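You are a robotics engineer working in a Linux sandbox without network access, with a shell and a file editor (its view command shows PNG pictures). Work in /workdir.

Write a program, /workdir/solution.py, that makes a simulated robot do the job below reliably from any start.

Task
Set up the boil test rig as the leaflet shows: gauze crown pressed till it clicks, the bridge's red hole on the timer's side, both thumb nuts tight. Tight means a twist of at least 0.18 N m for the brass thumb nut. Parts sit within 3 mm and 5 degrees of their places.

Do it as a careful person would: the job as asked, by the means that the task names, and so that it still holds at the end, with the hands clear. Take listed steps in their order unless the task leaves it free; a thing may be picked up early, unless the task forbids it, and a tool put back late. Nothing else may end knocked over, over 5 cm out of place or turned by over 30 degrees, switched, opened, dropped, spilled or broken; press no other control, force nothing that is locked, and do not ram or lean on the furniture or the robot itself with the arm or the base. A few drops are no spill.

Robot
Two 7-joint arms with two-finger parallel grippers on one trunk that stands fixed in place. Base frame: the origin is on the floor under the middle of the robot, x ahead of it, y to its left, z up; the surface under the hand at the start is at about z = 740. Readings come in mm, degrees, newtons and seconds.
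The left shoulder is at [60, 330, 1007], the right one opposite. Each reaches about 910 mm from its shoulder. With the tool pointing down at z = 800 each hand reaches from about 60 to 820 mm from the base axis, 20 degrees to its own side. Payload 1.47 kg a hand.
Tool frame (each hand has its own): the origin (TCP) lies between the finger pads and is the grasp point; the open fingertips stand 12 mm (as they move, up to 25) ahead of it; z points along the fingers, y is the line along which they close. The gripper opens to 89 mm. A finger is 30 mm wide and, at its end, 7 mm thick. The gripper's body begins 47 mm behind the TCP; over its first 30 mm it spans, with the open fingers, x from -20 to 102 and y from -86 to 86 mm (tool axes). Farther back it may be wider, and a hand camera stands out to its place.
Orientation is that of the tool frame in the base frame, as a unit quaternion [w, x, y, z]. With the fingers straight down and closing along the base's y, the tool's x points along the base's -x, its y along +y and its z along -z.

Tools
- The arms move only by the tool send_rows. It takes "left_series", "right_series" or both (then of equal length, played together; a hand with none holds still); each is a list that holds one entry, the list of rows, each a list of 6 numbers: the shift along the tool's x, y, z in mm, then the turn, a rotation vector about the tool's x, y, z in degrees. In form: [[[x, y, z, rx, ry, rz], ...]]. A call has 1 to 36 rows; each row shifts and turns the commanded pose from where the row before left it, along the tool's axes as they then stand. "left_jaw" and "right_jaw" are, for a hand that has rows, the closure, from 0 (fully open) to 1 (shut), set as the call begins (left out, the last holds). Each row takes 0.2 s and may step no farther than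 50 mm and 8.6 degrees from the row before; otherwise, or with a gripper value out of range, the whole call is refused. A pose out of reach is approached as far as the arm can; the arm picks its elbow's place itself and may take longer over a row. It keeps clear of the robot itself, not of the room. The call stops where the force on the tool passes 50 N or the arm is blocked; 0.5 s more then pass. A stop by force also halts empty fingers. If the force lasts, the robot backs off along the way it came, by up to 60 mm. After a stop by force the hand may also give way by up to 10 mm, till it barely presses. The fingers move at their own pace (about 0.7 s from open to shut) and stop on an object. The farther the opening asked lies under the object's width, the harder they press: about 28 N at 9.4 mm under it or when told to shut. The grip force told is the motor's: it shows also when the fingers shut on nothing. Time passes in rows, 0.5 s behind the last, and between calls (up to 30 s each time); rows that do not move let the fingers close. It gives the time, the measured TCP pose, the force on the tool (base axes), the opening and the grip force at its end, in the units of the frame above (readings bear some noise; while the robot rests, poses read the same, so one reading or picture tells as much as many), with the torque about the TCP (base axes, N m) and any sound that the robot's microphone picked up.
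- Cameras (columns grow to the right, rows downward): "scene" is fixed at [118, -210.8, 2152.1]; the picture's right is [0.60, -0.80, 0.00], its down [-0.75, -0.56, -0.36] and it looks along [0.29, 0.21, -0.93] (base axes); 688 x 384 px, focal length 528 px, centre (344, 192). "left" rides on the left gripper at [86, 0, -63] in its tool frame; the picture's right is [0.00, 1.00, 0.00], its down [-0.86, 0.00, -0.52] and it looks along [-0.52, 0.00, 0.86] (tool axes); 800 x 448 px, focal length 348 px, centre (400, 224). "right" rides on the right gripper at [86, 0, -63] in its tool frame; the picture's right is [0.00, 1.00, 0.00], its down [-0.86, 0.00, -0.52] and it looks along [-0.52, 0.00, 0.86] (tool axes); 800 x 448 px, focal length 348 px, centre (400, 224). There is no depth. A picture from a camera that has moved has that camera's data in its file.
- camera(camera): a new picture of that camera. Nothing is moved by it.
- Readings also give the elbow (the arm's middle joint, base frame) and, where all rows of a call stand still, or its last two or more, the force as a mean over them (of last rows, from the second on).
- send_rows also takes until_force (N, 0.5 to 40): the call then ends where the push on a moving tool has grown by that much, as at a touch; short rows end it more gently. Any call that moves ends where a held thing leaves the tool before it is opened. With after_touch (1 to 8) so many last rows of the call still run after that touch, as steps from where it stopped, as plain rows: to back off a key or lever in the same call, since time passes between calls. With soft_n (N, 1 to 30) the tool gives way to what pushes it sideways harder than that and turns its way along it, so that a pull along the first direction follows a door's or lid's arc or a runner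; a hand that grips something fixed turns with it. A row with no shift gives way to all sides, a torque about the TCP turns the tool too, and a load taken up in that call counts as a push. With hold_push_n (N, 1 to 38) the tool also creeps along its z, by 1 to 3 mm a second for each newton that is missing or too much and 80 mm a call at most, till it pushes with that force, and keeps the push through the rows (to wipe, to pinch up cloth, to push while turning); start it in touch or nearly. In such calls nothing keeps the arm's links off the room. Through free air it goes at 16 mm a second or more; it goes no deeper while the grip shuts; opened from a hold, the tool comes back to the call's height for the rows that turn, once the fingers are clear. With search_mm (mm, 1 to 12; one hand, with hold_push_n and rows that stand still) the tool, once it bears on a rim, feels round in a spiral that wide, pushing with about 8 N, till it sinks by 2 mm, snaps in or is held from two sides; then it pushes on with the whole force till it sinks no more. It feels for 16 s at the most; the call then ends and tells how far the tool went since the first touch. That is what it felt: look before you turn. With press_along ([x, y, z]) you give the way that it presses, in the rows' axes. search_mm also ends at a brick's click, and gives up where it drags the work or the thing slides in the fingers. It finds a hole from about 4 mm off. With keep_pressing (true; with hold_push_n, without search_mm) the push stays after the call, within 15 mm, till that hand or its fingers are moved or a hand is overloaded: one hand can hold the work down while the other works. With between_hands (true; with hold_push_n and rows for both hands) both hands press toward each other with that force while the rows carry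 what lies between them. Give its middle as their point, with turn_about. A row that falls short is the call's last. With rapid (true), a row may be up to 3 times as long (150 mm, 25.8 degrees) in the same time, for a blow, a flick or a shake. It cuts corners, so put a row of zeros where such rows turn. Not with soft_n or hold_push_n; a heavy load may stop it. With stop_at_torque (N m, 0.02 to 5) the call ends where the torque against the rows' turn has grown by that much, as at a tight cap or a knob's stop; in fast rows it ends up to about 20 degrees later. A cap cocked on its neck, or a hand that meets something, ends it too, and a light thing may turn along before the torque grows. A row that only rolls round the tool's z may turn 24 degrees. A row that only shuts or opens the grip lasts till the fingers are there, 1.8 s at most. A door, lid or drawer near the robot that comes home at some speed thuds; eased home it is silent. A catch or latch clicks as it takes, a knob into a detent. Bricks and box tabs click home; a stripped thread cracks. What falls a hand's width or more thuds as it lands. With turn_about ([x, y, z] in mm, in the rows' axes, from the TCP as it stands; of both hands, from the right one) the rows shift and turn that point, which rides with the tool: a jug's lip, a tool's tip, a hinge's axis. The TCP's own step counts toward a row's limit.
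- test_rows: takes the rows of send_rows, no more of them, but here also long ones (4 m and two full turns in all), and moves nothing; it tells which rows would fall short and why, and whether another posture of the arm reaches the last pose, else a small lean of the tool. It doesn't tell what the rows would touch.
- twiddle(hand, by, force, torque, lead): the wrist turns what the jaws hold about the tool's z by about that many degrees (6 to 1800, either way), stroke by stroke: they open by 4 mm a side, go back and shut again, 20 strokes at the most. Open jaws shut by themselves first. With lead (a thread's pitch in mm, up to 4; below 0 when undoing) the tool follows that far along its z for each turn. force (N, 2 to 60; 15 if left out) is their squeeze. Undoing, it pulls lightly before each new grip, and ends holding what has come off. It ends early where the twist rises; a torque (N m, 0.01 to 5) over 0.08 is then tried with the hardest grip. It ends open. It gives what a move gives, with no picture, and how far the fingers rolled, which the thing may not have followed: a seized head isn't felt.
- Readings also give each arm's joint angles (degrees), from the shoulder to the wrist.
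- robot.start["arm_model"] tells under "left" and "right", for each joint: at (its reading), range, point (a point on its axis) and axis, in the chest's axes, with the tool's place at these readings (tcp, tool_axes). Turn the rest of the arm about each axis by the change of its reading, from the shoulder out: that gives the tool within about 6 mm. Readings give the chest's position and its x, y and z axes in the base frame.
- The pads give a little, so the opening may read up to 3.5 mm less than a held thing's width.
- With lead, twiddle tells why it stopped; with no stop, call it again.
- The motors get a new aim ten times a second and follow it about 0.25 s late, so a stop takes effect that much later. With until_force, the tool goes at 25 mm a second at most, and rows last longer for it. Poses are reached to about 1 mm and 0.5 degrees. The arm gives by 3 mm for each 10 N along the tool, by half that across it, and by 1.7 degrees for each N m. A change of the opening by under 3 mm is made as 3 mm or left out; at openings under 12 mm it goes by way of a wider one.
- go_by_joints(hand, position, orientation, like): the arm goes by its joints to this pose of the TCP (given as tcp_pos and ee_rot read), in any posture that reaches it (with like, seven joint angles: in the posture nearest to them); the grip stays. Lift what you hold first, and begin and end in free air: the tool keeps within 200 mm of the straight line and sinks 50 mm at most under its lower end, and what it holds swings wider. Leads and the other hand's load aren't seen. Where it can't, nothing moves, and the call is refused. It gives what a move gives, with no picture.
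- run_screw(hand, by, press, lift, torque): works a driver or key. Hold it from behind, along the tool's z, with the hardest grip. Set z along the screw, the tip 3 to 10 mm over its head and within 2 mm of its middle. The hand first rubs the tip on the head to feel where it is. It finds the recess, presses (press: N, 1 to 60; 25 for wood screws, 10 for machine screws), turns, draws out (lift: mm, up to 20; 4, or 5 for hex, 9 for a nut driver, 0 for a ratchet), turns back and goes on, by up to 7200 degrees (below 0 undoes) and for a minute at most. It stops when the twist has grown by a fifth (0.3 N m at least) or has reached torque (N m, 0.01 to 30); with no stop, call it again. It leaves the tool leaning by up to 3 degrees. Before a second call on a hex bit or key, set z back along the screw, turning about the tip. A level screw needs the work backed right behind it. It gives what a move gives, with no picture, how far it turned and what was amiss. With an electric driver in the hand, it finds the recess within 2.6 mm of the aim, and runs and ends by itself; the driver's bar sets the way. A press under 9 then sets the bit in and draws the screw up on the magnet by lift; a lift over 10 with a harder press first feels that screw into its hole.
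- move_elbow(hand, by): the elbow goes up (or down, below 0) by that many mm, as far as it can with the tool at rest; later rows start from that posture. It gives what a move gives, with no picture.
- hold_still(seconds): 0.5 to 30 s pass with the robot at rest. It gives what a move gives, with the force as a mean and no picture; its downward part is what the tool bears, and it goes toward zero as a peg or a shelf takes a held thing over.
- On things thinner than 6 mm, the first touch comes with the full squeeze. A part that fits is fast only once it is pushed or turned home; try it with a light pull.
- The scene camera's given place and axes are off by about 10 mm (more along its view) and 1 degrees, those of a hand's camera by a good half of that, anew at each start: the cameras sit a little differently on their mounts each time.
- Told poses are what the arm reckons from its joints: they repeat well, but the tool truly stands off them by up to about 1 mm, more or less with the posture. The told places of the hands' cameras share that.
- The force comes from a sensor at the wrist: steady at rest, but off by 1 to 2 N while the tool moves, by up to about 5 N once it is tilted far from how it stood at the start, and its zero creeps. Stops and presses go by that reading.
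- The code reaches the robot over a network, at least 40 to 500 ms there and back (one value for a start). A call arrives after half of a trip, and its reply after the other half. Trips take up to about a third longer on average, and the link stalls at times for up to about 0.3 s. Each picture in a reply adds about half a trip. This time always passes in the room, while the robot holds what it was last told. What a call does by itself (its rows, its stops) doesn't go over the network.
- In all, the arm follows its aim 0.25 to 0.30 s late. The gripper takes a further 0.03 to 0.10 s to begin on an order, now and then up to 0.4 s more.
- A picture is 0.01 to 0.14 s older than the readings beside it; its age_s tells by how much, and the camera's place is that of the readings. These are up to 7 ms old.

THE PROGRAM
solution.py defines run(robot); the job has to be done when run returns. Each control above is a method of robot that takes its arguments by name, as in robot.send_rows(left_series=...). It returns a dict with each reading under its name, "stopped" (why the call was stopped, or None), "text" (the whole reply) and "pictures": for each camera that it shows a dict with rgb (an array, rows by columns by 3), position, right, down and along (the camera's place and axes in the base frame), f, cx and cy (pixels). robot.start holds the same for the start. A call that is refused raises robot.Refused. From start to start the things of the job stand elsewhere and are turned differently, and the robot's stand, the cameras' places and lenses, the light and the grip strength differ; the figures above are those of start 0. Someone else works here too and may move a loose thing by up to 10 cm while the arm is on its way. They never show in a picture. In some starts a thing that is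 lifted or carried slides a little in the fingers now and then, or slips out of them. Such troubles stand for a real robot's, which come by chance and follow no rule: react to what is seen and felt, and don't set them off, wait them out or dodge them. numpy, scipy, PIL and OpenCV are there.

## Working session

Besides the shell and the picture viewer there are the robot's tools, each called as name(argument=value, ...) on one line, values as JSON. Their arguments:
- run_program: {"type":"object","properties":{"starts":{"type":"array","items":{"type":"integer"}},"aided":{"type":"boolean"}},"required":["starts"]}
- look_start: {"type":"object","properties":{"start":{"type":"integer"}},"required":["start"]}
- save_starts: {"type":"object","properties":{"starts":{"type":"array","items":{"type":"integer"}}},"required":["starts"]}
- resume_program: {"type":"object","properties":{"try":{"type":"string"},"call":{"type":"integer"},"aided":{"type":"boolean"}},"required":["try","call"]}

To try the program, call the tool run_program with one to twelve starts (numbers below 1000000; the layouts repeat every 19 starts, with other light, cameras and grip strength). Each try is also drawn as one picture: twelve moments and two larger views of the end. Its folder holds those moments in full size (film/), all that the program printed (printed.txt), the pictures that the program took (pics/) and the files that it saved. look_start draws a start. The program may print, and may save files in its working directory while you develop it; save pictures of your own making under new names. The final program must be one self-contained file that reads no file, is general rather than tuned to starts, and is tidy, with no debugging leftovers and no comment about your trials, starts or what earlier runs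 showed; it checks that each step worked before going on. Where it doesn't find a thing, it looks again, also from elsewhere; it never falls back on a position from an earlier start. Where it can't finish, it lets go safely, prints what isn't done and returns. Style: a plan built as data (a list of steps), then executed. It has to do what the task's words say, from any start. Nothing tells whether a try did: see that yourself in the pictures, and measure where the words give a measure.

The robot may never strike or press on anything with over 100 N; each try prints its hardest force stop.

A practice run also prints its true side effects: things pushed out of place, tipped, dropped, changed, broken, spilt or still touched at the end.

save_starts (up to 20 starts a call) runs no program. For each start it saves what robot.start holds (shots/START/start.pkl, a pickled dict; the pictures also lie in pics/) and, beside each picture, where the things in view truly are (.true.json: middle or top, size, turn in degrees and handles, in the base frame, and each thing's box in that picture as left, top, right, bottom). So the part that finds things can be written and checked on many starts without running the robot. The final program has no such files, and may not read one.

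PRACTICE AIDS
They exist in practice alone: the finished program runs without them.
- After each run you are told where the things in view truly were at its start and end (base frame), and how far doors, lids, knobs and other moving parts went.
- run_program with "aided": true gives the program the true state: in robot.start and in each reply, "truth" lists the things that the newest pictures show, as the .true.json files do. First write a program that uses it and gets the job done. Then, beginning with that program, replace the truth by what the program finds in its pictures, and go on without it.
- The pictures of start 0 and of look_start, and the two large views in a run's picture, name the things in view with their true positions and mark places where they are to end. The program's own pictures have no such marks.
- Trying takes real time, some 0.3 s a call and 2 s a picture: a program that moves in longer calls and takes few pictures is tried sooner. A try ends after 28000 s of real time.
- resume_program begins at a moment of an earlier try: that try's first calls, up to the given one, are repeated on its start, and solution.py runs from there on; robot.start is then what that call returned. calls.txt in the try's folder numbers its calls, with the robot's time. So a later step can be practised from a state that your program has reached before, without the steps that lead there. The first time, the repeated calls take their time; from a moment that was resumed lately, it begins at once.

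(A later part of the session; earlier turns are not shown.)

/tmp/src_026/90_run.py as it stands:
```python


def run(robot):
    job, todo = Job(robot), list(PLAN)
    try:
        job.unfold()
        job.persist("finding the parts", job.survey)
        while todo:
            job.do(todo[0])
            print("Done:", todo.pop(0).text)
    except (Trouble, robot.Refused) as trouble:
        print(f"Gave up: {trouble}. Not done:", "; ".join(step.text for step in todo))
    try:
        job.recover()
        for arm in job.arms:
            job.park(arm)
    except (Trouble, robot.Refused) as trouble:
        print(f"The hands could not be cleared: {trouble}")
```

```bash
cd /workdir; cat src/50_bench.py
```

```text
# ---------------------------------------------------------------- the bench: what lies where, and ways over it

LOOSE = ("bridge", "post", "post", "timer", "nut", "nut", "cup", "wick", "crown", "lid", "pad", "blue", "red",
         "pot", "stand", "screen", "screen")
THERMOMETERS = ("blue", "red")
AREA, WIDE_AREA = ((-300, -470), (180, 470)), ((-400, -580), (240, 580))
SURE = .32                     # the belief from which a thing counts as found
ROOMY, NARROW = 20.0, 12.0     # the room that a hand and its load want across the bench, and on the way up or down
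LEAN = 24                      # how far a hand may lean to get higher where it is at the end of its reach
TALLEST, ALOFT = 105.0, 240.0  # heights of the tool that clear a thing which may lie anywhere, and the whole rig
# For the left hand; the right one mirrors them. Lookouts: place in the base frame, yaw, pitch.
LOOKOUTS = (((400, 230, 1080), 20, -8), ((480, 80, 1080), 0, -8), ((480, 330, 1080), 0, 0))
PARKING = ((300, 540, 1050), 70, 0)
# Views of the board: point looked at, yaw, pitch.
OVERVIEWS = (((-170, 330), 30, -20), ((20, 300), 30, -10), ((-10, 280), 100, -15), ((-180, 200), 180, -20),
             ((-20, 230), 265, -15))


@dataclass(eq=False)
class Thing:
    name: str
    pose: np.ndarray
    step: object = None      # the step that has put it into the rig
    clicked: bool = False    # it has snapped on
    lost: bool = False       # its pose is only a guess
    nudged: bool = False     # when it was last handled, it was only slid within its seat

    @property
    def loose(self):
        return self.name in LOOSE and not self.step

    @property
    def shape(self):
        return SHAPES[self.name]

    @property
    def middle(self):
        return middles_of(self.shape, self.pose)


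def aimed(point, distance, R):
    """Tool poses from which the camera looks at a point."""
    return pose(R, point - R @ (LENS + distance * GAZE))


class Bench:
    """The robot's knowledge of the things, with the ways to look at them and to move among them."""

    def __init__(self, robot):
        self.arms = [Arm(robot, "right"), Arm(robot, "left")]
        self.things = []

    def scene(self, *but):
        return [(thing.shape, thing.pose) for thing in self.things if thing not in but]

    def obstacles(self, *but):
        points = np.vstack([np.zeros((0, 3))] + [carry(T, shape.skin) for shape, T in self.scene(*but)])
        points = points[points[:, 2] > ground(points) + .1]
        return thinned(points[np.argsort(-points[:, 2])], 3.5)

    def room(self, arm, tools, *widths):
        """How far the load, and the hand at some openings, keep from everything else at each tool pose."""
        points, gaps = thinned(self.obstacles(arm.load), 8), [np.full(len(tools), 30.0)]
        for width in widths:
            gaps += clearance(tools, gripper_boxes(width), points, 30.0)
        if arm.load:
            held, shape = tools @ arm.hold, arm.load.shape
            skin = thinned(np.vstack([shape.hull, shape.skin]), 8) @ held[:, :3, :3].swapaxes(1, 2) + held[:, None, :3, 3]
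            beside = cKDTree(points).query(skin, distance_upper_bound=30)[0]
            gaps.append(np.minimum(beside, skin[..., 2] - ground(skin)).min(1))
        if any(thing.lost for thing in self.things):
            gaps.append(tools[:, 2, 3] - TALLEST)
        return np.min(gaps, 0)

    def station(self, arm, place, yaw, pitch):
        return inverse(arm.rig) @ pose(facing(arm.side * yaw, pitch), np.multiply(place, (1, arm.side, 1)))

    def park(self, arm):
        goal = self.station(arm, *PARKING)
        if apart(arm.tool, goal)[0] > 10:
            self.swing_to(arm, goal)

    def travel(self, arm, goal, width=None):
        """Takes a hand to a pose, with the other one out of its way."""
        self.park(self.arms[arm is self.arms[0]])
        self.swing_to(arm, goal, width)
        arm.clicked = False

    def foot(self, arm, tool, widths):
        """The pose, no farther back along the fingers than needed, from which the way straight up is free."""
        feet = tool @ shift(np.outer(range(0, 100, 14), -Z))
        shafts = shift(np.outer(range(0, 200, 14), Z)) @ feet[:, None]
        if self.room(arm, shafts[0, 1:], *widths).min() >= NARROW:
            return tool
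        rooms = self.room(arm, shafts.reshape(-1, 4, 4), *widths).reshape(len(feet), -1)
        rooms[:, 0] = np.minimum.accumulate([NARROW, *np.where(arm.solve(feet[1:])[1] < .5, rooms[1:, 0], -np.inf)])
        return feet[rooms.min(1).argmax()]

    def way_over(self, arm, start, goal, widths, lowest):
        """Rows by evenly turning joints from above a start to above a goal, no higher than needed."""
        ways = []
        for height in np.arange(max(min(start[2, 3], goal[2, 3]), lowest), max(start[2, 3], goal[2, 3], 360) + 1, 20):
            ends = np.array([arm.nearest(shift(max(height - T[2, 3], 0) * Z) @ T, LEAN) for T in (start, goal)])
            joints, short = arm.solve(ends, 30)
            if short.max() < 2:
                legs = [self.room(arm, np.array([T, *line(T, end, 12)]), *openings)
                        for T, end, openings in zip((start, goal), ends, (widths[:1], widths))]
                across = self.room(arm, arm.forward(np.linspace(*joints, 40))[0], *widths).min()
                lacks = np.array([*(min(leg[0], NARROW) - leg.min() for leg in legs), ROOMY - across])
                ways.append((np.square(np.maximum(lacks, 0)).sum(), joints))
                if ways[-1][0] < 1:
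                    break
        if not ways:
            raise Trouble(f"the {arm.hand} arm does not reach that far")
        joints = min(ways, key=lambda way: way[0])[1]
        dense = arm.forward(np.linspace(*joints, 11))[0]
        rows = int(10 * (np.array([apart(*pair) for pair in zip(dense, dense[1:])]) / (42, 7)).max()) + 2
        return list(arm.forward(np.linspace(*joints, rows))[0])

    def swing_to(self, arm, goal, width=None):
        """Out, up, over, down and in. The fingers are set aloft, and so is an empty arm that has twisted."""
        if arm.overstretched:
            arm.fold(arm.nearest(arm.tool))
        refold = arm.twisted and not arm.load
        widths = [arm.width] if width is None else np.linspace(arm.width, width, 3)
        start, end = self.foot(arm, arm.tool, widths[:1]), self.foot(arm, goal, widths)
        over = self.way_over(arm, start, end, widths, ALOFT if refold else BENCH_Z)
        up, down, stopped = corners(arm.tool, start, over[0]), corners(over[-1], end, goal)[:-1] or [goal], None
        if up and np.ptp(widths) > 3:
            up, stopped = [], arm.send(up)
        stopped = stopped or arm.send(up + over[1:] + (over[-1:] + down) * (not refold), width)
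        if refold and not stopped:
            arm.fold(over[-1])
            stopped = arm.send(down)
        if not stopped and max(apart(arm.tool, goal)) > 6:
            stopped = arm.move(goal, 10, until_force=8)
        if stopped or max(apart(arm.tool, goal)) > 6:
            raise Trouble(stopped or f"the {arm.hand} hand did not get where it was sent")

    def glance(self, arm, tool):
        """A view from a pose, or from as near to it as the arm reaches."""
        self.travel(arm, arm.nearest(tool), OPEN)
        return arm.view()

    def find_plate(self, arm):
        """Moves an arm's idea of the rig's frame to where its camera sees the plate."""
        spots = spots_in((450, -250, 0), (850, 250, 1), 10) * (1, 1, 0) + PLATE_HEIGHT * Z
        poses = pose(spin(Z, np.arange(-24, 25, 6))[:, None], spots).reshape(-1, 4, 4)
        for lookout in LOOKOUTS:
            view = self.glance(arm, self.station(arm, *lookout))
            T, belief = Search("plate", [view]).best([inverse(arm.rig) @ poses], False)
            if belief > .25:
                return arm.reframe(pose(spin(Z, turn_of(T[:3, :3])[2]), T[:3, 3] * (1, 1, 0)), [view])
        raise Trouble("the base plate is not to be seen")

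    def calibrate(self, arm):
        """Learns the camera's mount and the plate's pose from views all round it and one light touch."""
        plate, views = SHAPES["plate"], self.find_plate(arm)
        board = spots_in((*BOARD[0], BOARD_Z - 1), (*BOARD[1], BOARD_Z + 1))
        board = board[views[0].sees(board, ()) & (ground(board) == BOARD_Z)]
        arm.camera.wood = np.median(sample(views[0].rgb, views[0].project(board)[0]), 0)
        views += [self.glance(arm, pose(facing(arm.side * yaw), 190 * Z)) for yaw in (0, 85, 170, 255)]
        sightings = [Search("plate", [view]).near(np.eye(4), False)[0] for view in views]
        views = arm.reframe(calibrate(views, sightings), views)
        views += [self.glance(arm, pose(facing(arm.side * yaw), 85 * Z)) for yaw in (255, 170, 0, 85)]
        over = pose(facing(arm.side * 90), (FRAME_AT[0], -arm.side * FRAME_AT[1], 45))
        self.travel(arm, shift(45 * Z) @ over, 0)
        arm.move(over)
        if not arm.move(shift(-35 * Z) @ over, 3, until_force=3):
            raise Trouble("the plate is not where it was seen")
        height = carry(arm.tool, [(x, 0, finger_reach(0)) for x in (-11, 11)])[:, 2].min()
        arm.move(shift(45 * Z) @ over)
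        for reaches, face in (((8, 5, 3, 2), height), ((3, 2, 1.5), 0)):
            sightings = [fit(plate, np.eye(4), [view], (), reaches, (4, .6)) for view in views]
            views = arm.reframe(calibrate(views, sightings, face), views)
        if support(plate, np.eye(4), views)[0] < .3:
            raise Trouble("the camera does not show the plate clearly")
        return views[:5]

    def overview(self, arm):
        return [self.glance(arm, aimed((x, arm.side * y, BOARD_Z), 350, facing(arm.side * yaw, pitch)))
                for (x, y), yaw, pitch in OVERVIEWS]

    def unfold(self):
        for arm in self.arms:
            arm.fold(self.station(arm, *LOOKOUTS[0]))

    def survey(self):
        """Finds the rig, the leaflet and all the parts."""
        high, views, self.things = [], [], []
        for arm in self.arms:
            high += self.calibrate(arm)
            views += self.overview(arm)
        self.things = [Thing("plate", np.eye(4)), Thing("board", np.eye(4))]
        feet = spots_in((100, -120, BENCH_Z - 1), (260, 120, BENCH_Z + 1))
        cards = pose(spin(Z, np.arange(-30, 31, 2))[:, None] @ spin(Y, 30), feet).reshape(-1, 4, 4)
        self.things.append(Thing("leaflet", Search("leaflet", high, self.scene()).best([cards], False)[0]))
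        del high
        for name in LOOSE:
            self.arms[0].weigh()    # keeps the link to the robot awake during the long search
            tilts = (0, 85) if name in THERMOMETERS else (0,)
            T, belief = Search(name, views, self.scene()).best(guesses(name, spots_in(*AREA), tilts))
            self.things.append(Thing(name, T, lost=belief < SURE))
        for thing in self.things:
            if thing.lost:
                self.locate(thing)
        return True

    def review(self):
        """Looks over the whole board again, and for each loose thing that is not where it was."""
        views = [view for arm in self.arms for view in self.overview(arm)]
        for thing in self.things:
            if thing.loose and Search(thing.name, views, self.scene(thing)).near(thing.pose)[1] < SURE:
                self.locate(thing)

    def look_round(self, arm, thing, count, distances=(150, 200, 260)):
        """Views of a thing from different sides, where little hides it; the hand stays higher than it."""
        R = facing(*np.array(list(product(range(0, 360, 20), (-20, -5, 12, 28)))).T)
        tools = np.vstack([aimed(thing.middle, distance + thing.shape.radius, R) for distance in distances])
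        costs = arm.strain(tools) / 2 + np.repeat(distances, len(R)) / 110
        points = carry(thing.pose, thing.shape.hull[:24])
        usable = np.isfinite(costs) & (tools[:, 2, 3] > points[:, 2].max() + 30)
        if not usable.any():
            return []
        tools, costs = tools[usable], costs[usable] + np.where(self.room(arm, tools[usable], OPEN) > ROOMY + 2, 0, np.inf)
        eyes = tools[:, :3, :3] @ LENS + tools[:, :3, 3]
        costs -= 3 * unit(eyes - thing.middle) @ thing.pose[:3, :3] @ thing.shape.front
        near = [(shape, inverse(T)) for shape, T in self.scene(thing)
                if np.linalg.norm(middles_of(shape, T) - thing.middle) < shape.radius + 120]
        for k in np.flatnonzero(np.isfinite(costs)):
            costs[k] += 4 * np.any([shape.hides(carry(back, points), carry(back, eyes[k])) for shape, back in near], 0).mean()
        views = []
        while len(views) < count and np.isfinite(costs).any():
            k = np.argmin(costs + angle(tools[:, :3, 0], arm.tool[:3, 0]) / 200)
            views.append(self.glance(arm, tools[k]))
            costs += 4 * np.exp(-(angle(eyes - thing.middle, eyes[k] - thing.middle) / 30) ** 2)
        return views

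    def arm_for(self, thing):
        return self.arms[int(thing.middle[1] + self.arms[0].rig[1, 3] > 0)]

    def examine(self, thing, views):
        """The best pose close to where a thing is thought to be, and the belief in it."""
        if not views:
            return thing.pose, 0
        search, middle = Search(thing.name, views, self.scene(thing)), thing.middle[:2]
        resting = guesses(thing.name, spots_in(middle - 20, middle + 20, 5), RESTS[thing.name][0])
        found = search.near(thing.pose), search.best(resting, gap=5)
        T, belief = search.choose(*(T for T, belief in found if belief > max(found[0][1], found[1][1]) - .09))
        in_rig = ground(middles_of(thing.shape, T)) == 0
        return T, max(belief, in_rig * (support(thing.shape, T, views, search.scene)[0] - .12))

    def locate(self, thing):
        """Gives close views of a loose thing, or none; if it is gone, looks around there and then all over."""
        home, views, spots = thing.middle[:2], [], spots_in(*WIDE_AREA)
        for reach in (0, 150, 250, 1000, 1000):
            if reach == 150:
                views += self.look_round(self.arm_for(thing), thing, 3, (290, 340))
            elif reach == 250:
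                views += [view for arm in self.arms for view in self.overview(arm)]
            if reach:
                around = spots[np.linalg.norm(spots - home, axis=1) < reach]
                thing.pose = Search(thing.name, views, self.scene(thing)).best(guesses(thing.name, around, RESTS[thing.name][0]))[0]
            close = self.look_round(self.arm_for(thing), thing, 3)
            T, belief = self.examine(thing, close)
            thing.lost = belief < SURE
            if not thing.lost:
                thing.pose = T
                return close
            views += close
        return []

    def missing(self, thing, views):
        """Whether views that should show a thing do not."""
        scene = self.scene(thing)
        share, count = support(thing.shape, fit(thing.shape, thing.pose, views, scene, (3, 2, 1.5), (1, 1)), views, scene)
        return share < .24 and count > 50
```

```bash
cd /workdir; cat src/60_job.py src/90_run.py
```

```text
# ---------------------------------------------------------------- the job

@dataclass(frozen=True)
class Step:
    text: str
    part: str
    seat: tuple          # x, y, z and yaw of the part in the rig's frame
    host: str            # the thing by which the seat is found
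    entry: float         # how far above its seat the part first meets something
    drop: float = 0.0    # how far above its seat it may be let go
    finish: str = ""     # what makes it fast

    @property
    def pose(self):
        return pose(spin(Z, self.seat[3]), self.seat[:3])


PLAN = [
    Step("heat pad in the inner ring", "pad", (0, 0, 0, 0), "plate", 3.4),
    Step("burner cup on the pad", "cup", (0, 0, 8, 0), "pad", 4),
    Step("wick in the cup", "wick", (0, 0, 11.3, 0), "cup", 13, drop=2.2),
    Step("gauze crown clicked onto the cup", "crown", (0, 0, 19.5, 0), "cup", 11, drop=2, finish="press"),
    Step("mesh stand round the burner", "stand", (0, 0, 0, 0), "plate", 36),
    Step("pot on the stand", "pot", (0, 0, 56.3, 0), "stand", 6),
    Step("lid on the pot", "lid", (0, 0, 108.6, 0), "pot", 6),
    Step("far windscreen in the groove", "screen", (0, 0, 0, 0), "plate", 6.2),
    Step("near windscreen in the groove", "screen", (0, 0, 0, 180), "plate", 6.2),
    Step("left post in its socket", "post", (0, SOCKET_Y, 0, 0), "plate", 28, drop=2),
    Step("right post in its socket", "post", (0, -SOCKET_Y, 0, 0), "plate", 28, drop=2),
    Step("bridge on the posts, red hole on the timer's side", "bridge", (0, 0, 140, 0), "plate", 18, drop=1),
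    Step("left thumb nut tight", "nut", (0, SOCKET_Y, 150, 0), "bridge", 8, drop=7, finish="tighten"),
    Step("right thumb nut tight", "nut", (0, -SOCKET_Y, 150, 0), "bridge", 8, drop=7, finish="tighten"),
    Step("blue thermometer in the blue hole", "blue", (0, 0, 74, 0), "bridge", 78, drop=6),
    Step("red thermometer in the red hole", "red", (0, RED_Y, 52, 0), "bridge", 100, drop=6),
    Step("timer in its frame", "timer", (*FRAME_AT, 0, 0), "plate", 5, drop=1),
]
TOLERANCE = (2.7, 3.8)     # mm and degrees; the task allows a little more
TRIES, REPEATS = 12, 6     # attempts at one step, and steps that may be done over in all
HOVER = 22.0               # how far above its entry a part is measured for the last time
TOUCH, PUSH = 3.0, 9.0     # forces in N: for feeling, and for a part that binds on its way in
EASY, DETOUR = 9.0, 3.0    # the cost above which laying a part down on the way is weighed, and what that adds
SOFT = ("wick",)           # things that change their shape in the grip
SLENDER = ("post",)        # things that hang plumb, and whose outline tells their distance poorly
NUT_TWIST, NUT_LEAD, STROKE = .26, 1.25, 150    # N m, mm a turn, degrees
# Sideways offsets for a part that does not go in; more of them along the camera's view, where it measures worse.
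NUDGES = ((0, 0), (0, 0), (1.7, 0), (-1.7, 0), (0, 1.4), (0, -1.4), (3.6, 0), (-3.6, 0))
# How a thing may slide between the fingers, in the tool frame.
SLIDES = np.array([shift((x, 0, z)) @ swing(spin(Y, turn), 18 * Z)
                   for x, z, turn in product(range(-12, 13, 2), range(-6, 17, 2), range(-30, 31, 3))])


@dataclass
class Move:
    """One carry: a hand takes a thing at one tool pose and lets it go at another."""
    cost: float
    arm: Arm
    thing: Thing
    width: float
    take: np.ndarray
    leave: np.ndarray
    seats: bool


def rise_of(thing):
    """How far a thing has to go straight up before it is free."""
    if thing.name in THERMOMETERS and thing.pose[2, 2] > .9:
        return 60.0 if thing.pose[2, 3] < 30 else 165 - thing.pose[2, 3]
    return 45.0 if thing.name in ("post", "stand") else 30.0


def nearest_alike(name, seat, T):
    """Of the poses in which a thing fills a seat, the one nearest to T."""
    if RESTS[name][1]:
        return min(seat @ turns_of(name), key=lambda U: apart(U, T)[1])
    return pose(turn_onto(T[:3, 2], seat[:3, 2]) @ T[:3, :3], seat[:3, 3])


def sits(thing, step, above=0.0, slack=1):
    """Whether a thing is in its seat, or up to so far above it, within so many times the tolerance."""
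    seat = nearest_alike(thing.name, step.pose, thing.pose)
    off = thing.middle - middles_of(thing.shape, seat)
    off[2] -= np.clip(off[2], 0, above)
    return np.linalg.norm(off) < slack * TOLERANCE[0] and apart(seat, thing.pose)[1] < slack * TOLERANCE[1]


def wound_back(arm, tool, step):
    """A tool pose turned about a stud so that the arm has the most room for a stroke from there."""
    tools = swing(spin(Z, np.arange(0, 360, 15)), step.seat[:3]) @ tool
    strains = np.minimum(arm.strain(tools), 10)
    costs = arm.strain(shift(30 * Z) @ tools) + sum(np.roll(strains, k) for k in range(STROKE // 15 + 1))
    return tools[costs.argmin()]


class Job(Bench):
    @property
    def todo(self):
        return [step for step in PLAN if all(thing.step is not step for thing in self.things)]

    def notice(self, thing, views):
        """Heeds each part that is missing from views of another: it may be in the way now, or have left its seat."""
        covered = [other.step.host for other in self.things if other.step]
        for other in self.things:
            if other.loose and not other.lost and 0 < np.linalg.norm((other.middle - thing.middle)[:2]) < 260:
                if self.missing(other, views):
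                    self.locate(other)
            elif other.step and other.name not in covered and self.missing(other, views):
                if self.missing(other, self.look_round(self.arm_for(other), other, 3)):
                    other.step = None
                    raise Trouble(f"the {other.name} has left its seat")

    def options(self, thing, T, rise):
        """For each hand, the costs and tool poses of the grips on a thing at T."""
        obstacles = self.obstacles(thing)
        return [handling(arm, thing.name, T, GRIPS[thing.name], obstacles, rise) for arm in self.arms]

    def link(self, thing, here, there, seats):
        """The best carry between two sets of options."""
        grips = GRIPS[thing.name]
        costs = np.array([a[0] + b[0] for a, b in zip(here, there)]) + grips.costs + (grips.snags if seats else 0)
        hand, k = np.unravel_index(costs.argmin(), costs.shape)
        return Move(costs[hand, k], self.arms[hand], thing, grips.widths[k], here[hand][1][k], there[hand][1][k], seats)

    def ends(self, thing, step):
        return (self.options(thing, thing.pose, rise_of(thing)),
                self.options(thing, shift(step.drop * Z) @ step.pose, step.entry + HOVER))

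    def stages(self, thing):
        """Poses in which a thing can be laid down: on the freest spot of each third of the board, turned every way."""
        shape, spots, poses = thing.shape, np.c_[spots_in(*BOARD, 20), np.zeros(16 * 38)], []
        others = cKDTree(self.obstacles(thing)[:, :2])
        lying = -90 if thing.name == "screen" and thing.pose[2, 0] > .7 else 90
        tilts = (90,) if thing.name in THERMOMETERS else (0, lying) if thing.pose[2, 2] < .5 else (0,)
        for tilt in tilts:
            for R in spin(Z, np.arange(0, 360 if tilt else RESTS[thing.name][1] or 1, 45)) @ spin(Y, tilt):
                laid = settle(shape, pose(R, spots - R @ shape.middle))
                hull = shape.hull @ R.T + laid[:, None, :3, 3]
                room = np.minimum(others.query(hull[..., :2])[0], 20 + 2 * np.minimum(
                    hull[..., :2] - BOARD[0], BOARD[1] - hull[..., :2]).min(-1)).min(1)
                merit = np.where((room > 25) & (ground(hull) == BOARD_Z).all(1), np.minimum(room, 70), -np.inf)
                merit -= np.linalg.norm(spots - thing.middle, axis=1) / 40
                for third in (spots[:, 1] < -130, np.abs(spots[:, 1]) < 130, spots[:, 1] > 130):
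                    k = np.flatnonzero(third)[merit[third].argmax()]
                    poses += [laid[k]] * bool(np.isfinite(merit[k]))
        return poses

    def plan(self, thing, step):
        """The next carry: into the seat, or to a free spot from which other grips get it there."""
        here, there = self.ends(thing, step)
        best = self.link(thing, here, there, True)
        stages = [self.options(thing, T, 30) for T in self.stages(thing)] if best.cost > EASY else []
        rests = [self.link(thing, stage, there, True).cost for stage in stages]
        hops = np.array([[self.link(thing, a, b, False).cost + DETOUR for b in stages] for a in stages])
        for _ in range(3):
            rests = [min(rest, *(hop + rests)) for rest, hop in zip(rests, hops)]
        for stage, rest in zip(stages, rests):
            first = self.link(thing, here, stage, False)
            first.cost += DETOUR + rest
            best = min(best, first, key=lambda move: move.cost)
        if not np.isfinite(best.cost):
            raise Trouble(f"no hand can get at the {thing.name}")
        return best

    def take(self, move):
        """Grips a thing where a last look shows it."""
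        arm, thing, scene = move.arm, move.thing, self.scene(move.thing)
        wide, planned = opening(move.take, move.width, self.obstacles(thing)), inverse(move.take) @ thing.pose
        before = move.take @ shift(-APPROACH * Z)
        self.travel(arm, before, wide)
        views = [arm.view()]
        seen = fit(thing.shape, thing.pose, views, scene, (4, 3, 2, 1.5), (1, 1, .1, .03, .03, .03))
        if support(thing.shape, seen, views, scene)[0] < .25 or apart(seen, thing.pose)[0] > 3.5:
            raise Trouble(f"the {thing.name} does not show where it was")
        take = seen @ inverse(planned)
        arm.send(line(arm.tool, take @ shift(-APPROACH * .8 * Z), 5) + line(take @ shift(-APPROACH * .8 * Z), take, 5), until_force=5)
        if apart(arm.tool, take)[0] < 3:
            arm.grip(move.width - 10)
        if not arm.gripping or not -(13 if thing.name in SOFT else 7) < arm.width - move.width < 4:
            arm.grip(wide)
            arm.move(before)
            raise Trouble(f"the fingers did not get round the {thing.name}")
        found = inverse(arm.tool) @ seen
        arm.load, arm.hold = thing, shift((found - planned)[:3, 3] * (1, 0, 1)) @ planned
        self.inspect(arm, fresh=True)

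    def lift(self, move):
        arm, down = move.arm, move.arm.tool
        if arm.move(shift(rise_of(move.thing) * Z) @ down, 5, until_force=12) and arm.gripping:
            arm.move(down, 5, until_force=TOUCH)
            self.release(arm, move.width)
            raise Trouble(f"the {move.thing.name} did not come up")
        self.inspect(arm)

    def nudge(self, arm, step):
        """Slides the load to the middle of its seat and presses it down; lifted, it might take its host along."""
        tool = self.aim(arm, step.pose)
        height = (arm.tool @ arm.hold)[2, 3] - step.seat[2]
        arm.move(shift(height * Z) @ tool, .5, until_force=TOUCH)
        arm.move(shift(-(max(height, 0) + 3.5) * Z) @ arm.tool, 2, until_force=PUSH)

    def inspect(self, arm, fresh=False):
        """Measures how the load sits in the hand, just after it is gripped or when it may have slid."""
        view, shape = arm.view(), arm.load.shape
        views, scene = [view.within(arm.tool)], [(s, inverse(arm.tool) @ T) for s, T in self.scene(arm.load)]
        search, slid = Search(arm.load.name, views), SLIDES @ arm.hold

        def refit(T, slack):
            return fit(shape, T, views, scene, (4, 3, 2, 1.5), slack, pivot=18 * Z)

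        def stray(poses):
            change = np.array(poses) - arm.hold
            return np.linalg.norm(change[:, :3, :3] @ shape.hull[:24].T + change[:, :3, 3:], axis=1).mean(1)

        if not arm.gripping:
            raise Trouble(f"the {arm.load.name} slipped out of the fingers")
        if arm.load.name in SOFT:
            return view
        holds, trust = [refit(arm.hold, (.7, .2, .2, .4, .5, .7)) if fresh else arm.hold], .1
        if arm.load.name in SLENDER:
            holds, trust = [refit(arm.hold, (.1, .3, 3, .4, .03, .7))], .3
        sunk = shift(np.outer((0, 3, 6, 9), -arm.tool[2, :3] * (1, 0, 1))) @ arm.hold
        likely = search.leaders(slid, search.rate(slid, 1) - stray(slid) / 150, 4, 4)
        holds += [refit(T, (2, .2, 2, .4, 3, .7)) for T in (*sunk, *likely)]
        holds.insert(2, fit(shape, arm.hold, views, scene, (8, 5, 3, 2, 1.5), (2, .5, 2, 2, 3, 3), pivot=18 * Z))
        shares, counts = np.transpose([support(shape, T, views, scene) for T in holds])
        shares *= np.sqrt(np.minimum(counts / (counts[0] + 1), 1))
        favour = np.pad((trust, .05, .01), (0, len(holds) - 3)) - .7 * stray(holds) / (counts[0] + 10)
        arm.hold = holds[np.argmax(shares + favour)]
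        if shares.max() < .15 and counts[0] > 25:
            raise Trouble(f"the {arm.load.name} is not in the hand as it should be")
        return view

    def aim(self, arm, seat):
        """The tool pose that puts the load in a seat."""
        tool = nearest_alike(arm.load.name, seat, arm.tool @ arm.hold) @ inverse(arm.hold)
        boxes = approaching(arm.width + min(SPREADS)) + [[2.5], [-2.5]]
        free = np.min(clearance(tool[None], boxes, self.obstacles(arm.load), 8.0)) > 0
        if not free or apart(tool, arm.tool)[1] > 35 or not np.isfinite(arm.strain(tool[None])[0]):
            raise Trouble(f"the {arm.load.name} has slid too far in the fingers")
        return tool

    def seat_of(self, step, view, arm):
        """A step's seat, from where its host shows in a view."""
        host = next(thing for thing in self.things if thing.name == step.host)
        scene = self.scene(host, arm.load) + ([(arm.load.shape, arm.tool @ arm.hold)] if arm.load else [])
        seen = fit(host.shape, host.pose, [view], scene, (3, 2, 1.5), (.3, .3, .01, .003, .003, .05))
        x, y, z = step.seat[:3]
        return pose(step.pose[:3, :3], (*(seen[:2, 3] + seen[:2, :2] @ (x, y)), z))

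    def lower(self, arm, tool, entry):
        """Lowers the load straight onto a tool pose till it touches; tells how far above that it stopped."""
        top = shift((entry + 4) * Z) @ tool
        arm.send(line(arm.tool, top, 5) + line(top, shift(-3.5 * Z) @ tool, 3), until_force=TOUCH)
        if not arm.gripping:
            raise Trouble(f"the {arm.load.name} slipped out of the fingers")
        return arm.tool[2, 3] - tool[2, 3]

    def release(self, arm, width):
        thing = arm.load
        thing.pose, arm.load = arm.tool @ arm.hold, None
        arm.grip(opening(arm.tool, width, self.obstacles(thing)))
        arm.move(arm.tool @ shift(-APPROACH * Z), 10)

    def lay(self, arm, tool, width):
        """Lays the load down on a free spot."""
        self.travel(arm, shift(35 * Z) @ tool)
        self.lower(arm, shift(-6 * Z) @ tool, 30)
        self.release(arm, width)

    def bring(self, arm, step, hover):
        """Carries the load to just over its seat. Where the way down is narrow, it is measured again before."""
        def shaft(foot):
            return np.array([arm.nearest(shift(height * Z) @ foot, LEAN, 0) for height in range(0, 160, 5)])

        tools = shaft(hover)
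        top = np.argmax(np.where(np.isfinite(arm.strain(tools)), np.minimum(self.room(arm, tools), ROOMY - 2), 0))
        self.travel(arm, tools[top])
        if top:
            self.inspect(arm)
            tools = shaft(shift((step.entry + HOVER) * Z) @ self.aim(arm, step.pose))
            if arm.send(line(arm.tool, tools[top], 5) + list(tools[top - 1::-1]), until_force=TOUCH + 1):
                raise Trouble(f"the {step.part} met something on its way down")

    def insert(self, move, step):
        """Feels the load into its seat; if it stops high, lifts it, measures again and tries a little aside."""
        arm, hover, home = move.arm, shift((step.entry + HOVER) * Z), step.drop + 2.2
        screws = step.finish == "tighten"
        self.bring(arm, step, hover @ (wound_back(arm, move.leave, step) if screws else move.leave))
        weight = arm.weigh() if screws else 0
        for along, across in NUDGES:
            seat = self.seat_of(step, self.inspect(arm), arm)
            side = unit(arm.tool[:3, 1] * (1, 1, 0))
            tool = shift(along * np.cross(side, Z) + across * side) @ self.aim(arm, seat)
            height = self.lower(arm, tool, step.entry)
            if home < height < .9 * step.entry - 1:
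                arm.move(shift(-3.5 * Z) @ tool, 3, until_force=PUSH)
                height = arm.tool[2, 3] - tool[2, 3]
            if height < home and (not screws or self.catch(arm, weight)):
                return
            arm.move(hover @ tool, 10)
        raise Trouble(f"the {step.part} does not go into its seat")

    def catch(self, arm, weight):
        """Turns a nut onto its stud under a light push. The thread holds if the post then hangs on the nut."""
        tools = swing(spin(Z, -np.linspace(0, STROKE, 21)), (arm.tool @ arm.hold)[:3, 3]) @ arm.tool
        count = np.cumprod(np.isfinite(arm.strain(shift(6 * Z) @ tools[1:]))).sum()
        arm.send(list(tools[:count + 1]), hold_push_n=TOUCH, press_along=(-arm.tool[2, :3]).tolist())
        down = arm.tool
        holds = arm.move(shift(6 * Z) @ down, 2, until_force=4) or arm.weigh() > weight + .45
        arm.move(shift(-3 * Z) @ down, 2, until_force=PUSH)
        return bool(holds)

    def over(self, thing, step, width):
        """Brings an empty hand over a part in its seat; gives the arm and the tool pose for gripping it."""
        there = self.options(thing, step.pose, 25)
        move = self.link(thing, there, there, True)
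        if not np.isfinite(move.cost):
            raise Trouble(f"no hand can get at the {thing.name}")
        self.travel(move.arm, move.take @ shift(-25 * Z), width)
        return move.arm, move.take

    def press(self, thing, step):
        """Presses on the crown's rim with both fingertips, harder and harder, till it clicks."""
        width = 36
        arm, tool = self.over(thing, step, width)
        R = turn_onto(tool[:3, 2], -Z) @ tool[:3, :3]
        top = pose(R, (*thing.pose[:2, 3], step.seat[2] + 16 + finger_reach(width)))
        arm.move(shift(12 * Z) @ top)
        arm.move(shift(-2 * Z) @ top, 2, until_force=TOUCH)
        for force in (14, 20, 27, 36):
            if not arm.clicked:
                arm.send([arm.tool] * 8, hold_push_n=force)
        thing.clicked = arm.clicked
        arm.move(shift(APPROACH * Z) @ top, 10)
        if not thing.clicked:
            raise Trouble("the crown did not click")

    def tighten(self, thing, step):
        """Runs a nut down, a few strokes at a time so that the hand stays over it; then presses its post home again."""
        width, tight = 46, False
        arm, tool = self.over(thing, step, width)
        thing.pose = self.seat_of(step, arm.view(), arm)
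        tool = thing.pose @ inverse(step.pose) @ tool
        for _ in range(14):
            if tight or arm.move(tool, 5, until_force=PUSH):
                break
            arm.reply = arm.robot.twiddle(hand=arm.hand, by=240, torque=NUT_TWIST, lead=NUT_LEAD)
            tight = "torque" in (arm.reply["stopped"] or "")
            if arm.width < width - 6:
                arm.grip(width)
        arm.move(tool @ shift(-25 * Z), 10)
        if not tight:
            raise Trouble("the nut does not get tight")
        arm.grip(14)
        arm.move(tool @ shift(-5 * Z), 2, until_force=PUSH)
        arm.move(tool @ shift(-APPROACH * Z), 10)

    def check(self, arm, thing, step):
        """Looks from two sides whether a part shows in its seat, and in no other pose better."""
        search = Search(thing.name, self.look_round(arm, thing, 2), self.scene(thing))
        seat = nearest_alike(thing.name, step.pose, thing.pose)
        poses = fit(thing.shape, seat, search.views, search.scene, (4, 3, 2, 1.5), (.6, .6)), search.near(thing.pose, False)[0]
        shares = [support(thing.shape, T, search.views, search.scene)[0] for T in poses]
        thing.pose = poses[int(shares[1] > shares[0] + (.015 if RESTS[thing.name][1] else .09))]
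        self.notice(thing, search.views)
        if max(shares) < .36 or not sits(thing, step):
            raise Trouble(f"the {thing.name} does not show in its seat")

    def recover(self):
        """Empties the hands after a trouble: what is still held is laid down, what fell is looked for below."""
        for arm in self.arms:
            thing = arm.load
            if thing and arm.gripping:
                grip, obstacles = Grips(inverse(arm.hold)[None], np.array([arm.width]), 0, 0), self.obstacles(thing)
                ways = [handling(arm, thing.name, T, grip, obstacles, 30) for T in self.stages(thing)]
                cost, tool = min(((costs[0], tools[0]) for costs, tools in ways), key=lambda way: way[0], default=(np.inf, None))
                if not np.isfinite(cost):
                    tool = self.anywhere(arm)
                self.lay(arm, tool, arm.width)
            elif thing:
                thing.pose, arm.load = settle(thing.shape, arm.tool @ arm.hold), None

    def anywhere(self, arm):
        """The tool pose that lays the load down as it is held, on the nearest free spot."""
        held, thing = arm.tool @ arm.hold, arm.load
        spots = np.c_[spots_in(*BOARD, 30), np.zeros(11 * 25)]
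        laid = settle(thing.shape, shift(spots - middles_of(thing.shape, held)) @ held)
        tools = laid @ inverse(arm.hold)
        free = cKDTree(self.obstacles(thing)[:, :2]).query(spots[:, :2])[0]
        return tools[np.argmax(np.minimum(free, 120) - 10 * arm.strain(tools) - 200 * (ground(spots) != BOARD_Z))]

    def attempt(self, thing, step):
        """One try at a step. Tells whether it is done; the part may have been shifted to a better place instead."""
        arm = self.arm_for(thing)
        if not thing.clicked:
            views = self.locate(thing)
            if not views:
                raise Trouble(f"the {thing.name} is not to be found")
            self.notice(thing, views)
            above = step.drop * bool(step.finish)
            if not sits(thing, step, above):
                move = self.plan(thing, step)
                arm, thing.nudged = move.arm, move.seats and not thing.nudged and sits(thing, step, above, 2)
                self.take(move)
                if thing.nudged:
                    self.nudge(arm, step)
                else:
                    self.lift(move)
                    if not move.seats:
                        self.lay(arm, move.leave, move.width)
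                        return False
                    self.insert(move, step)
                self.release(arm, move.width)
                thing.clicked = arm.clicked and step.finish == "press"
            if step.finish and not thing.clicked:
                getattr(self, step.finish)(thing, step)
        self.check(arm, thing, step)
        thing.step = step
        print("Done:", step.text)
        return True

    def persist(self, text, attempt):
        """Repeats an attempt till it tells that it is done; after many troubles, everything is looked at anew."""
        troubles = 0
        for _ in range(TRIES):
            try:
                self.recover()
                if troubles == 3 and self.things:
                    troubles = 0
                    self.review()
                if attempt():
                    return
            except (Trouble, self.arms[0].robot.Refused) as trouble:
                troubles += 1
                print(f"{text}: {trouble}")
        raise Trouble("it failed too often")

    def do(self, step):
        """Works at a step, with the handiest part, till it is done or an earlier one has to be done again."""
        def effort(thing):
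            return 0 if sits(thing, step, step.entry, 3) else self.link(thing, *self.ends(thing, step), True).cost

        thing = min((thing for thing in self.things if thing.name == step.part and thing.loose), key=effort)
        self.persist(step.text, lambda: step is not self.todo[0] or self.attempt(thing, step))


def run(robot):
    job = Job(robot)
    try:
        job.unfold()
        job.persist("finding the parts", job.survey)
        for _ in range(len(PLAN) + REPEATS):
            if job.todo:
                job.do(job.todo[0])
    except (Trouble, robot.Refused) as trouble:
        print("Gave up:", trouble)
    if job.todo:
        print("Not done:", "; ".join(step.text for step in job.todo))
    try:
        job.recover()
        for arm in job.arms:
            job.park(arm)
    except (Trouble, robot.Refused) as trouble:
        print("The hands could not be cleared:", trouble)
```

```bash
cd /workdir; cat dev/surv.py; cat dev/harness.py; ls runs | tail -30; cat dev/moves.py | head -50
```

```text
"""dev/surv.py RUN... : replays the survey's search; prints misses"""
import resource
exec(open('/workdir/dev/core.py').read())
for run in sys.argv[1:]:
    P=runpics(run);t0=time.process_time()
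    hands={h:[r['n'] for r in P.recs if not r['things'] and r['hand']==h] for h in('right','left')}
    truth={(NAMES[t['name']],tuple(np.round(t['centre'],-1))):np.array(t['centre']) for r in P.recs if not r['things'] for t in r['truth'] or [] if t['name'] in NAMES}
    class A:
        class robot:
            hold_still=staticmethod(lambda **k:None)
        def __init__(s,h): s.hand=h
        def weigh(s): pass
    j=Job.__new__(Job);j.arms=[A('right'),A('left')]
    def fix(n,h):
        v=P[n];del P[n];last=[r for r in P.recs if r['n']==hands[h][-1]][0];v.camera.mount=last['mount'];v.camera.wood=last['wood'];v.tool=inverse(last['rig'])@v.rec['rig']@v.tool;return v
    j.calibrate=lambda a:[fix(n,a.hand) for n in hands[a.hand][-14:-9]];j.overview=lambda a:[fix(n,a.hand) for n in hands[a.hand][-5:]];j.locate=lambda t:None
    j.survey();rig=P.recs[-1]['rig'];out=[]
    for t in j.things[3:]:
        c=carry(rig@t.pose,bbox(t.name));d=min([np.linalg.norm(c-x) for k,x in truth.items() if k[0]==t.name],default=-1)
        if t.lost or d>6: out.append('%s%s %.0f'%(t.name,' LOST'*bool(t.lost),d))
    old=[T for n,T,l in [r for r in P.recs if r['things']][0]['things'] if n=='leaflet'][0]
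    print(run,'%.0fs %dMB'%(time.process_time()-t0,resource.getrusage(0).ru_maxrss//1024),'leaflet %.1f %.1f'%apart(old,j.things[2].pose),out,flush=True)


# ================= dev harness
import pickle as _pk, time as _tm, traceback as _tb, sys as _sys, os as _os, re as _re
np.set_printoptions(precision=1,suppress=True,linewidth=250)
_log=open('log.txt','w');_S=dict(n=0,depth=0,t0=_tm.time(),pics=[],job=None,t=0,truth=None,sup=[])
_NAMES={'cream heat pad':'pad','blue burner cup':'cup','black felt wick':'wick','tall mesh pot stand':'stand','tapered test pot':'pot','vented test pot lid':'lid','half windscreen':'screen','square post':'post','thermometer bridge':'bridge','blue dial thermometer':'blue','red dial thermometer':'red','yellow timer':'timer','gauze crown':'crown','brass thumb nut':'nut'}
def _say(*a): _log.write(_re.sub(r'(?<=\S) +',' ',('%4d %s'%(_S['n'],' '*_S['depth'])+' '.join(map(str,a)))).replace('[ ','[')+'\n');_log.flush()
_print=print
def print(*a):
    _say('PRINT',*a)
    if a[0]!='Done:': _print(*[str(x)[:160] for x in a])
    _S.setdefault('said',[]).append(a)
    if _S['said'][-4:]==[a]*4: raise KeyboardInterrupt
def _vec(T): return np.r_[T[:3,3],turn_of(T[:3,:3])]
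def _err(name,T):
    s=SHAPES[name].skin;c=carry(_S['job'].arms[0].rig@T,(s.min(0)+s.max(0))/2);ts=[t for t in _S['truth'] or [] if _NAMES.get(t['name'])==name]
    if not ts: return ''
    t=min(ts,key=lambda t:np.linalg.norm(c-t['centre']));return 'err%s t%.0f/%d'%((c-t['centre']).round(1),angle(T[:3,2],Z),t['tilt'])
def _fmt(v):
    if isinstance(v,np.ndarray): return str(_vec(v)) if v.shape==(4,4) else str(v) if v.size<9 else 'arr%s'%(v.shape,)
    if isinstance(v,(float,np.floating)): return '%.2f'%v
    if isinstance(v,list) and v and type(v[0]).__name__=='View': return '%dviews'%len(v)
    if isinstance(v,(tuple,list)): return '('+' '.join(_fmt(x) for x in v[:8])+')'
    n=type(v).__name__
    if n=='Thing': return '<%s %s t%.0f>'%(v.name,v.middle.round(1),angle(v.pose[:3,2],Z))
    if n=='Arm': return v.hand
    if n=='Step': return repr(v.text[:14])
    if n=='Move':
        R=(inverse(v.thing.pose)@v.take)[:3,:3]
        return 'Move(%s %s c%.1f w%.0f p%.0f lean%.0f/%.0f %s)'%(v.arm.hand,v.thing.name,v.cost,v.width,np.degrees(np.arctan2(-R[2,0],-R[2,2])),angle(v.take[:3,2],-Z),angle(v.leave[:3,2],-Z),'seat' if v.seats else 'STAGE')
    return n if n in('View','Job','Search','Shape') else str(v)
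class _Proxy:
    def __init__(s,r): s.r=r;s.start=r.start;s.Refused=r.Refused
    def __getattr__(s,name):
        def call(**kw):
            _S['n']+=1
            try: r=getattr(s.r,name)(**kw)
            except s.r.Refused as e: _say('REFUSED',name,e);raise
            _S['t']=r.get('time',_S['t'])
            if name=='camera':
                h=kw['camera'];a=[a for a in _S['job'].arms if a.hand==h][0];p=dict(r['pictures'][h]);p.pop('rgb');_S['truth']=r.get('truth')
                _S['pics'].append(dict(n=_S['n'],hand=h,pic=p,truth=r.get('truth'),tool=a.tool,width=a.width,rig=a.rig,mount=a.camera.mount,wood=a.camera.wood,load=a.load and a.load.name,hold=a.hold,things=[(t.name,t.pose,t.loose) for t in _S['job'].things]))
                return r
            h=_S['h']=kw.get('hand') or ('left' if 'left_series' in kw else 'right' if 'right_series' in kw else _S['h']);a=[a for a in _S['job'].arms if a.hand==h][0]
            extra=[_re.sub(r' \((left|right) hand\): the force on the tool changed by as much.*',' TOUCH',x)[:400] for x in r['text'].split('\n') if x and not x.startswith(('left_','right_','chest','time')) and 'joints allow a turn' not in x]
            opts={k:(np.round(v,2) if k!='hand' else v) for k,v in kw.items() if 'series' not in k and k not in('position','orientation','like','press_along','hand')}
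            if h+'_tcp_pos' in r and (opts.keys()-{h+'_jaw'} or extra or r['stopped'] or len(kw.get(h+'_series',[[]])[0])<2 or VERBOSE):
                _say('.',h[0],name.replace('send_rows',''),*['%s=%s'%kv for kv in opts.items()],'p',carry(inverse(a.rig),r[h+'_tcp_pos']).round(1),'F',np.array(r[h+'_contact_force']),'w',r[h+'_grip_width'],r[h+'_grasp_force'],*extra,*(['STOPPED=',r['stopped'],'T',r[h+'_ft_torque']] if name=='twiddle' else []),*(['J',r[h+'_joint angles']] if VERBOSE else []))
            return r
        return call
def _trace(cls,name,before=False,post=None):
    f=getattr(cls,name,None)
    if f is None: return
    def g(*a,**k):
        args=' '.join(_fmt(x) for x in a[1:])
        if before: _say('>',name,args,'[%.0fs/%.0fs]'%(_S['t'],_tm.time()-_S['t0']))
        _S['depth']+=1;_S['sup']=[];r=None
        try: r=f(*a,**k)
        finally:
            _S['depth']-=1
            if not before or r is not None or post: _say('<',name,'' if before or post else args,_fmt(r) if r is not None and type(r).__name__!='View' else '',post(*a) if post else '',*_S['sup'][:7]);_S['sup']=[]
        return r
    setattr(cls,name,g)
_support=support
def support(shape,T,views,scene=()):
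    r=_support(shape,T,views,scene);f=_sys._getframe(1)
    while f.f_code.co_name.startswith('<'): f=f.f_back
    if f.f_code.co_name in('take','calibrate'): _say('support','%.2f/%d'%r,_vec(T)[:3])
    elif f.f_code.co_name not in('belief','best','missing'): _S['sup'].append('%.2f'%r[0]+('/%d'%r[1])*(not _S['sup']))
    return r
VERBOSE=False;RESUME=None;STOP=None
for _n in 'do take nudge lay insert survey review tighten press'.split(): _trace(Job,_n,True)
_trace(Job,'calibrate',True,lambda j,a:'%s %s'%(_vec(a.rig),_vec(inverse(a.camera.told)@a.camera.mount)))
_trace(Job,'locate',False,lambda j,t:_fmt(t)+_err(t.name,t.pose))
_trace(Job,'examine',False,lambda j,t,v:'')
_trace(Job,'inspect',False,lambda j,a,**k:'%s %s'%(_vec(inverse(a.hold)),_err(a.load.name,a.tool@a.hold)))
_trace(Job,'check',False,lambda j,a,t,s:_fmt(t)+' off %.1f %.1f '%apart(nearest_alike(t.name,s.pose,t.pose),t.pose)+_err(t.name,t.pose))
for _n in 'seat_of lower catch'.split(): _trace(Job,_n,False,lambda *a:'')
_ft=Job.foot
def _foot(job,arm,tool,widths):
    T=_ft(job,arm,tool,widths)
    if apart(T,tool)[0]>1 and angle(tool[:3,2],-Z)>3: _say('foot',arm.hand[0],_vec(tool)[:3],'lean %.0f back %.0f'%(angle(tool[:3,2],-Z),apart(T,tool)[0]))
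    return T
Job.foot=_foot
_ms=Job.missing
def _missing(job,thing,views):
    r=_ms(job,thing,views)
    if r: _say('MISSING',_fmt(thing),_err(thing.name,thing.pose))
    return r
Job.missing=_missing
_sw=Job.swing_to
def _swing(job,arm,goal,*a,**k):
    try: return _sw(job,arm,goal,*a,**k)
    except Trouble: _say('SWING FAILED goal',_vec(goal),'at',_vec(arm.tool),'J',arm.reading('joint angles'),'want',arm.solve(goal[None],30)[0][0],arm.reply['text'][:300].replace('\n',' | '));raise
Job.swing_to=_swing
def _checkpoint(job,k):
    _pk.dump(dict(k=k,n=_S['n'],things=[(t.name,t.pose,t.loose,t.clicked) for t in job.things],arms=[dict({f:getattr(a,f) for f in('rig','zero','pivots','axes','tip')},mount=a.camera.mount,wood=a.camera.wood,reply={x:y for x,y in a.reply.items() if x!='pictures'}) for a in job.arms]),open('ck%d.pkl'%k,'wb'))
    _pk.dump(_S['pics'],open('pics.pkl','wb'));_say('CHECKPOINT',k)
_init=Job.__init__
def _newinit(s,robot):
    _S['job']=s
    if RESUME: robot.start=_pk.load(open('/workdir/shots/0/start.pkl','rb'))
    _init(s,robot)
Job.__init__=_newinit
_survey=Job.survey
def _newsurvey(job):
    if not RESUME:
        _survey(job);_say(*[_fmt(t) for t in job.things[3:]]);return True
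    c=_pk.load(open('/workdir/runs/'+RESUME,'rb'));_S['n']=c['n'];_S['k0']=c['k']
    job.things=[Thing(t[0],t[1],None,t[3]) for t in c['things']]
    for s in PLAN[:c['k']]: min((t for t,u in zip(job.things,c['things']) if t.name==s.part and not u[2]),key=lambda t:np.linalg.norm(t.middle-middles_of(t.shape,s.pose))).step=s
    for a,d in zip(job.arms,c['arms']):
        a.camera.mount=d.pop('mount');a.camera.wood=d.pop('wood');a.__dict__.update(d)
    return True
_unfold=Job.unfold
Job.unfold=lambda job: RESUME or _unfold(job)
Job.survey=_newsurvey
_do=Job.do
def _newdo(job,step):
    k=PLAN.index(step)
    _checkpoint(job,k)
    if k==STOP: raise KeyboardInterrupt
    return _do(job,step)
Job.do=_newdo
_run=run
def run(robot):
    try: _run(_Proxy(robot))
    except KeyboardInterrupt: pass
    except BaseException: _say(_tb.format_exc());_print('EXC',_tb.format_exc()[-300:])
    _pk.dump(_S['pics'],open('pics.pkl','wb'));_print('calls',_S['n'],'sim %.0f real %.0f cpu %.0f'%(_S['t'],_tm.time()-_S['t0'],_tm.process_time()))
025_start7
026_start22
026_start28
026_start31
026_start32
026_start33
026_start34
026_start35
026_start37
027_start31
028_start38
028_start40
028_start41
028_start43
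028_start44
028_start48
028_start53
028_start54
029_start39
029_start42
029_start45
029_start46
029_start47
029_start49
029_start51
029_start52
029_start55
029_start56
029_start63
029_start67
"""dev/moves.py RUN : changes of true poses of things that are not in the hand"""
import sys,pickle,glob,numpy as np
N={'cream heat pad':'pad','blue burner cup':'cup','black felt wick':'wick','tall mesh pot stand':'stand','tapered test pot':'pot','vented test pot lid':'lid','half windscreen':'screen','square post':'post','thermometer bridge':'bridge','blue dial thermometer':'blue','red dial thermometer':'red','yellow timer':'timer','gauze crown':'crown','brass thumb nut':'nut'}
for run in sys.argv[1:]:
    recs=pickle.load(open(f'/workdir/runs/{run}/pics.pkl','rb'));known={};held={};rig=recs[-1]['rig'][:3,3];print(run);out=0
    for r in recs:
        if r['load']: held[r['load']]=r['n']
        for t in r['truth'] or []:
            n=N.get(t['name'])
            if not n or n==r['load']: continue
            c=np.array(t['centre'])-rig;L=known.setdefault(n,[]);s=(c,t['yaw'],t['tilt'],r['n'])
            k=min(range(len(L)),key=lambda i:np.linalg.norm(L[i][0]-c),default=None)
            if k is None or (n in('screen','post','nut') and np.linalg.norm(L[k][0]-c)>40): L.append(s);continue
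            o=L[k];d=np.linalg.norm(o[0]-c);dy=(t['yaw']-o[1]+180)%360-180
            if (d>2.3 or abs(dy)>3 or abs(t['tilt']-o[2])>2) and held.get(n,-1)<o[3] and (out:=out+1)<9: print('  ',n,'calls %d-%d'%(o[3],r['n']),o[0].round(),'->',c.round(),'yaw %+.0f tilt %d>%d'%(dy,o[2],t['tilt']))
            L[k]=s
```

```bash
cd /workdir; export OMP_NUM_THREADS=1; python3 dev/moves.py 029_start42 029_start67 | head -30; grep -n PRINT runs/029_start67/log.txt | grep -v Done | head; grep -n PRINT runs/029_start42/log.txt | grep -v Done | head; for r in runs/029_*; do echo $r $(tail -1 $r/log.txt | cut -c1-150); done; cat dev/lg.sh
```

```text
029_start42
   nut calls 466-490 [ -0.  94. 164.] -> [ -0.  95. 157.] yaw +153 tilt 0>0
029_start67
   blue calls 21-27 [ -29. -283.    6.] -> [ -26. -281.    6.] yaw +0 tilt 90>90
   crown calls 159-161 [-80. 245.  -3.] -> [-151.  265.   -3.] yaw +1 tilt 0>0
   nut calls 514-538 [  0.  93. 163.] -> [  0.  94. 156.] yaw +105 tilt 0>0
   pot calls 650-656 [ 8.  0. 84.] -> [ 8. -3. 84.] yaw +0 tilt 0>0
   lid calls 650-656 [  0.   0. 119.] -> [  0.  -3. 119.] yaw -1 tilt 0>0
   blue calls 650-656 [  0.  -1. 120.] -> [  0.  -2. 120.] yaw -13 tilt 0>0
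66: 133 PRINT wick in the cup: the wick did not come up
90: 163 PRINT gauze crown clicked onto the cup: the crown does not show where it was
192: 306 PRINT far windscreen in the groove: the screen does not show in its seat
245: 356 PRINT far windscreen in the groove: the screen does not go into its seat
193: 289 PRINT near windscreen in the groove: stopped in row 5 (left hand): the held thing left the tool; the commanded pose is now the measured one
304: 440 PRINT left thumb nut tight: the nut slipped out of the fingers
475: 634 PRINT timer in its frame: stopped in row 10 (left hand): the held thing left the tool; the commanded pose is now the measured one
runs/029_start39 62 < calibrate 5views [614.3 99.5 761.2 0. 0. 0.1] [-0.4 4.5 0.4 -0.3 -0.1 0.3] 0.56/1346 0.56 0.56 0.56 0.56 0.56 0.65
runs/029_start42 662 PRINT Done: timer in its frame
runs/029_start45 39 > calibrate left [85s/102s]
runs/029_start46 66 < calibrate 5views [565.3 -0.4 761.9 0. 0. -0.2] [6.5 0.9 -11.5 -0.4 0.1 -0.3] 0.49/1441 0.48 0.47 0.47 0.47 0.28 0.53
runs/029_start47 64 < calibrate 5views [565.1 -99.6 762.2 0. 0. -0.1] [2.9 -3. 6.9 -0.2 -0. 0.5] 0.54/1187 0.54 0.55 0.65 0.65 0.41 0.71
runs/029_start49 62 < calibrate 5views [664.8 50.1 761.9 0. 0. -0. ] [-3.9 -1.1 -8.6 -0. 0.4 0.2] 0.51/1172 0.52 0.50 0.50 0.50 0.42 0.59
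runs/029_start51 66 < calibrate 5views [615. 49.6 761.9 0. 0. -0. ] [2.1 7.4 -7. -0.3 -0.1 -0.1] 0.46/1422 0.46 0.44 0.45 0.45 0.23 0.54
runs/029_start52 66 < calibrate 5views [565. -50.3 762.2 0. 0. -0. ] [-2.3 -5.4 -1.7 -0.7 0. -0.4] 0.45/1424 0.46 0.46 0.46 0.46 0.45 0.51
runs/029_start55 66 < calibrate 5views [614.2 0.7 762.1 0. 0. -0. ] [0.4 -4.1 2.9 0.1 0.1 -0.8] 0.63/1394 0.63 0.63 0.63 0.63 0.47 0.67
runs/029_start56 52 . l go_by_joints p [-0.5 0.3 239.9] F [0.1 -0.2 0.4] w 88.9 0.1
runs/029_start63 66 < calibrate 5views [614.8 49.9 762.1 0. 0. 0.3] [5.4 0.9 -8.8 -0.4 -0.2 -0.2] 0.55/1378 0.58 0.55 0.55 0.55 0.46 0.65
runs/029_start67 701 PRINT Done: timer in its frame
#!/bin/bash
# dev/lg.sh RUN FROM TO : log between calls
awk -v a=$2 -v b=$3 '$1>=a && $1<=b' /workdir/runs/$1/log.txt | grep -v "examine\|CHECKPOINT\|seat_of" | cut -c1-${4:-200}
```

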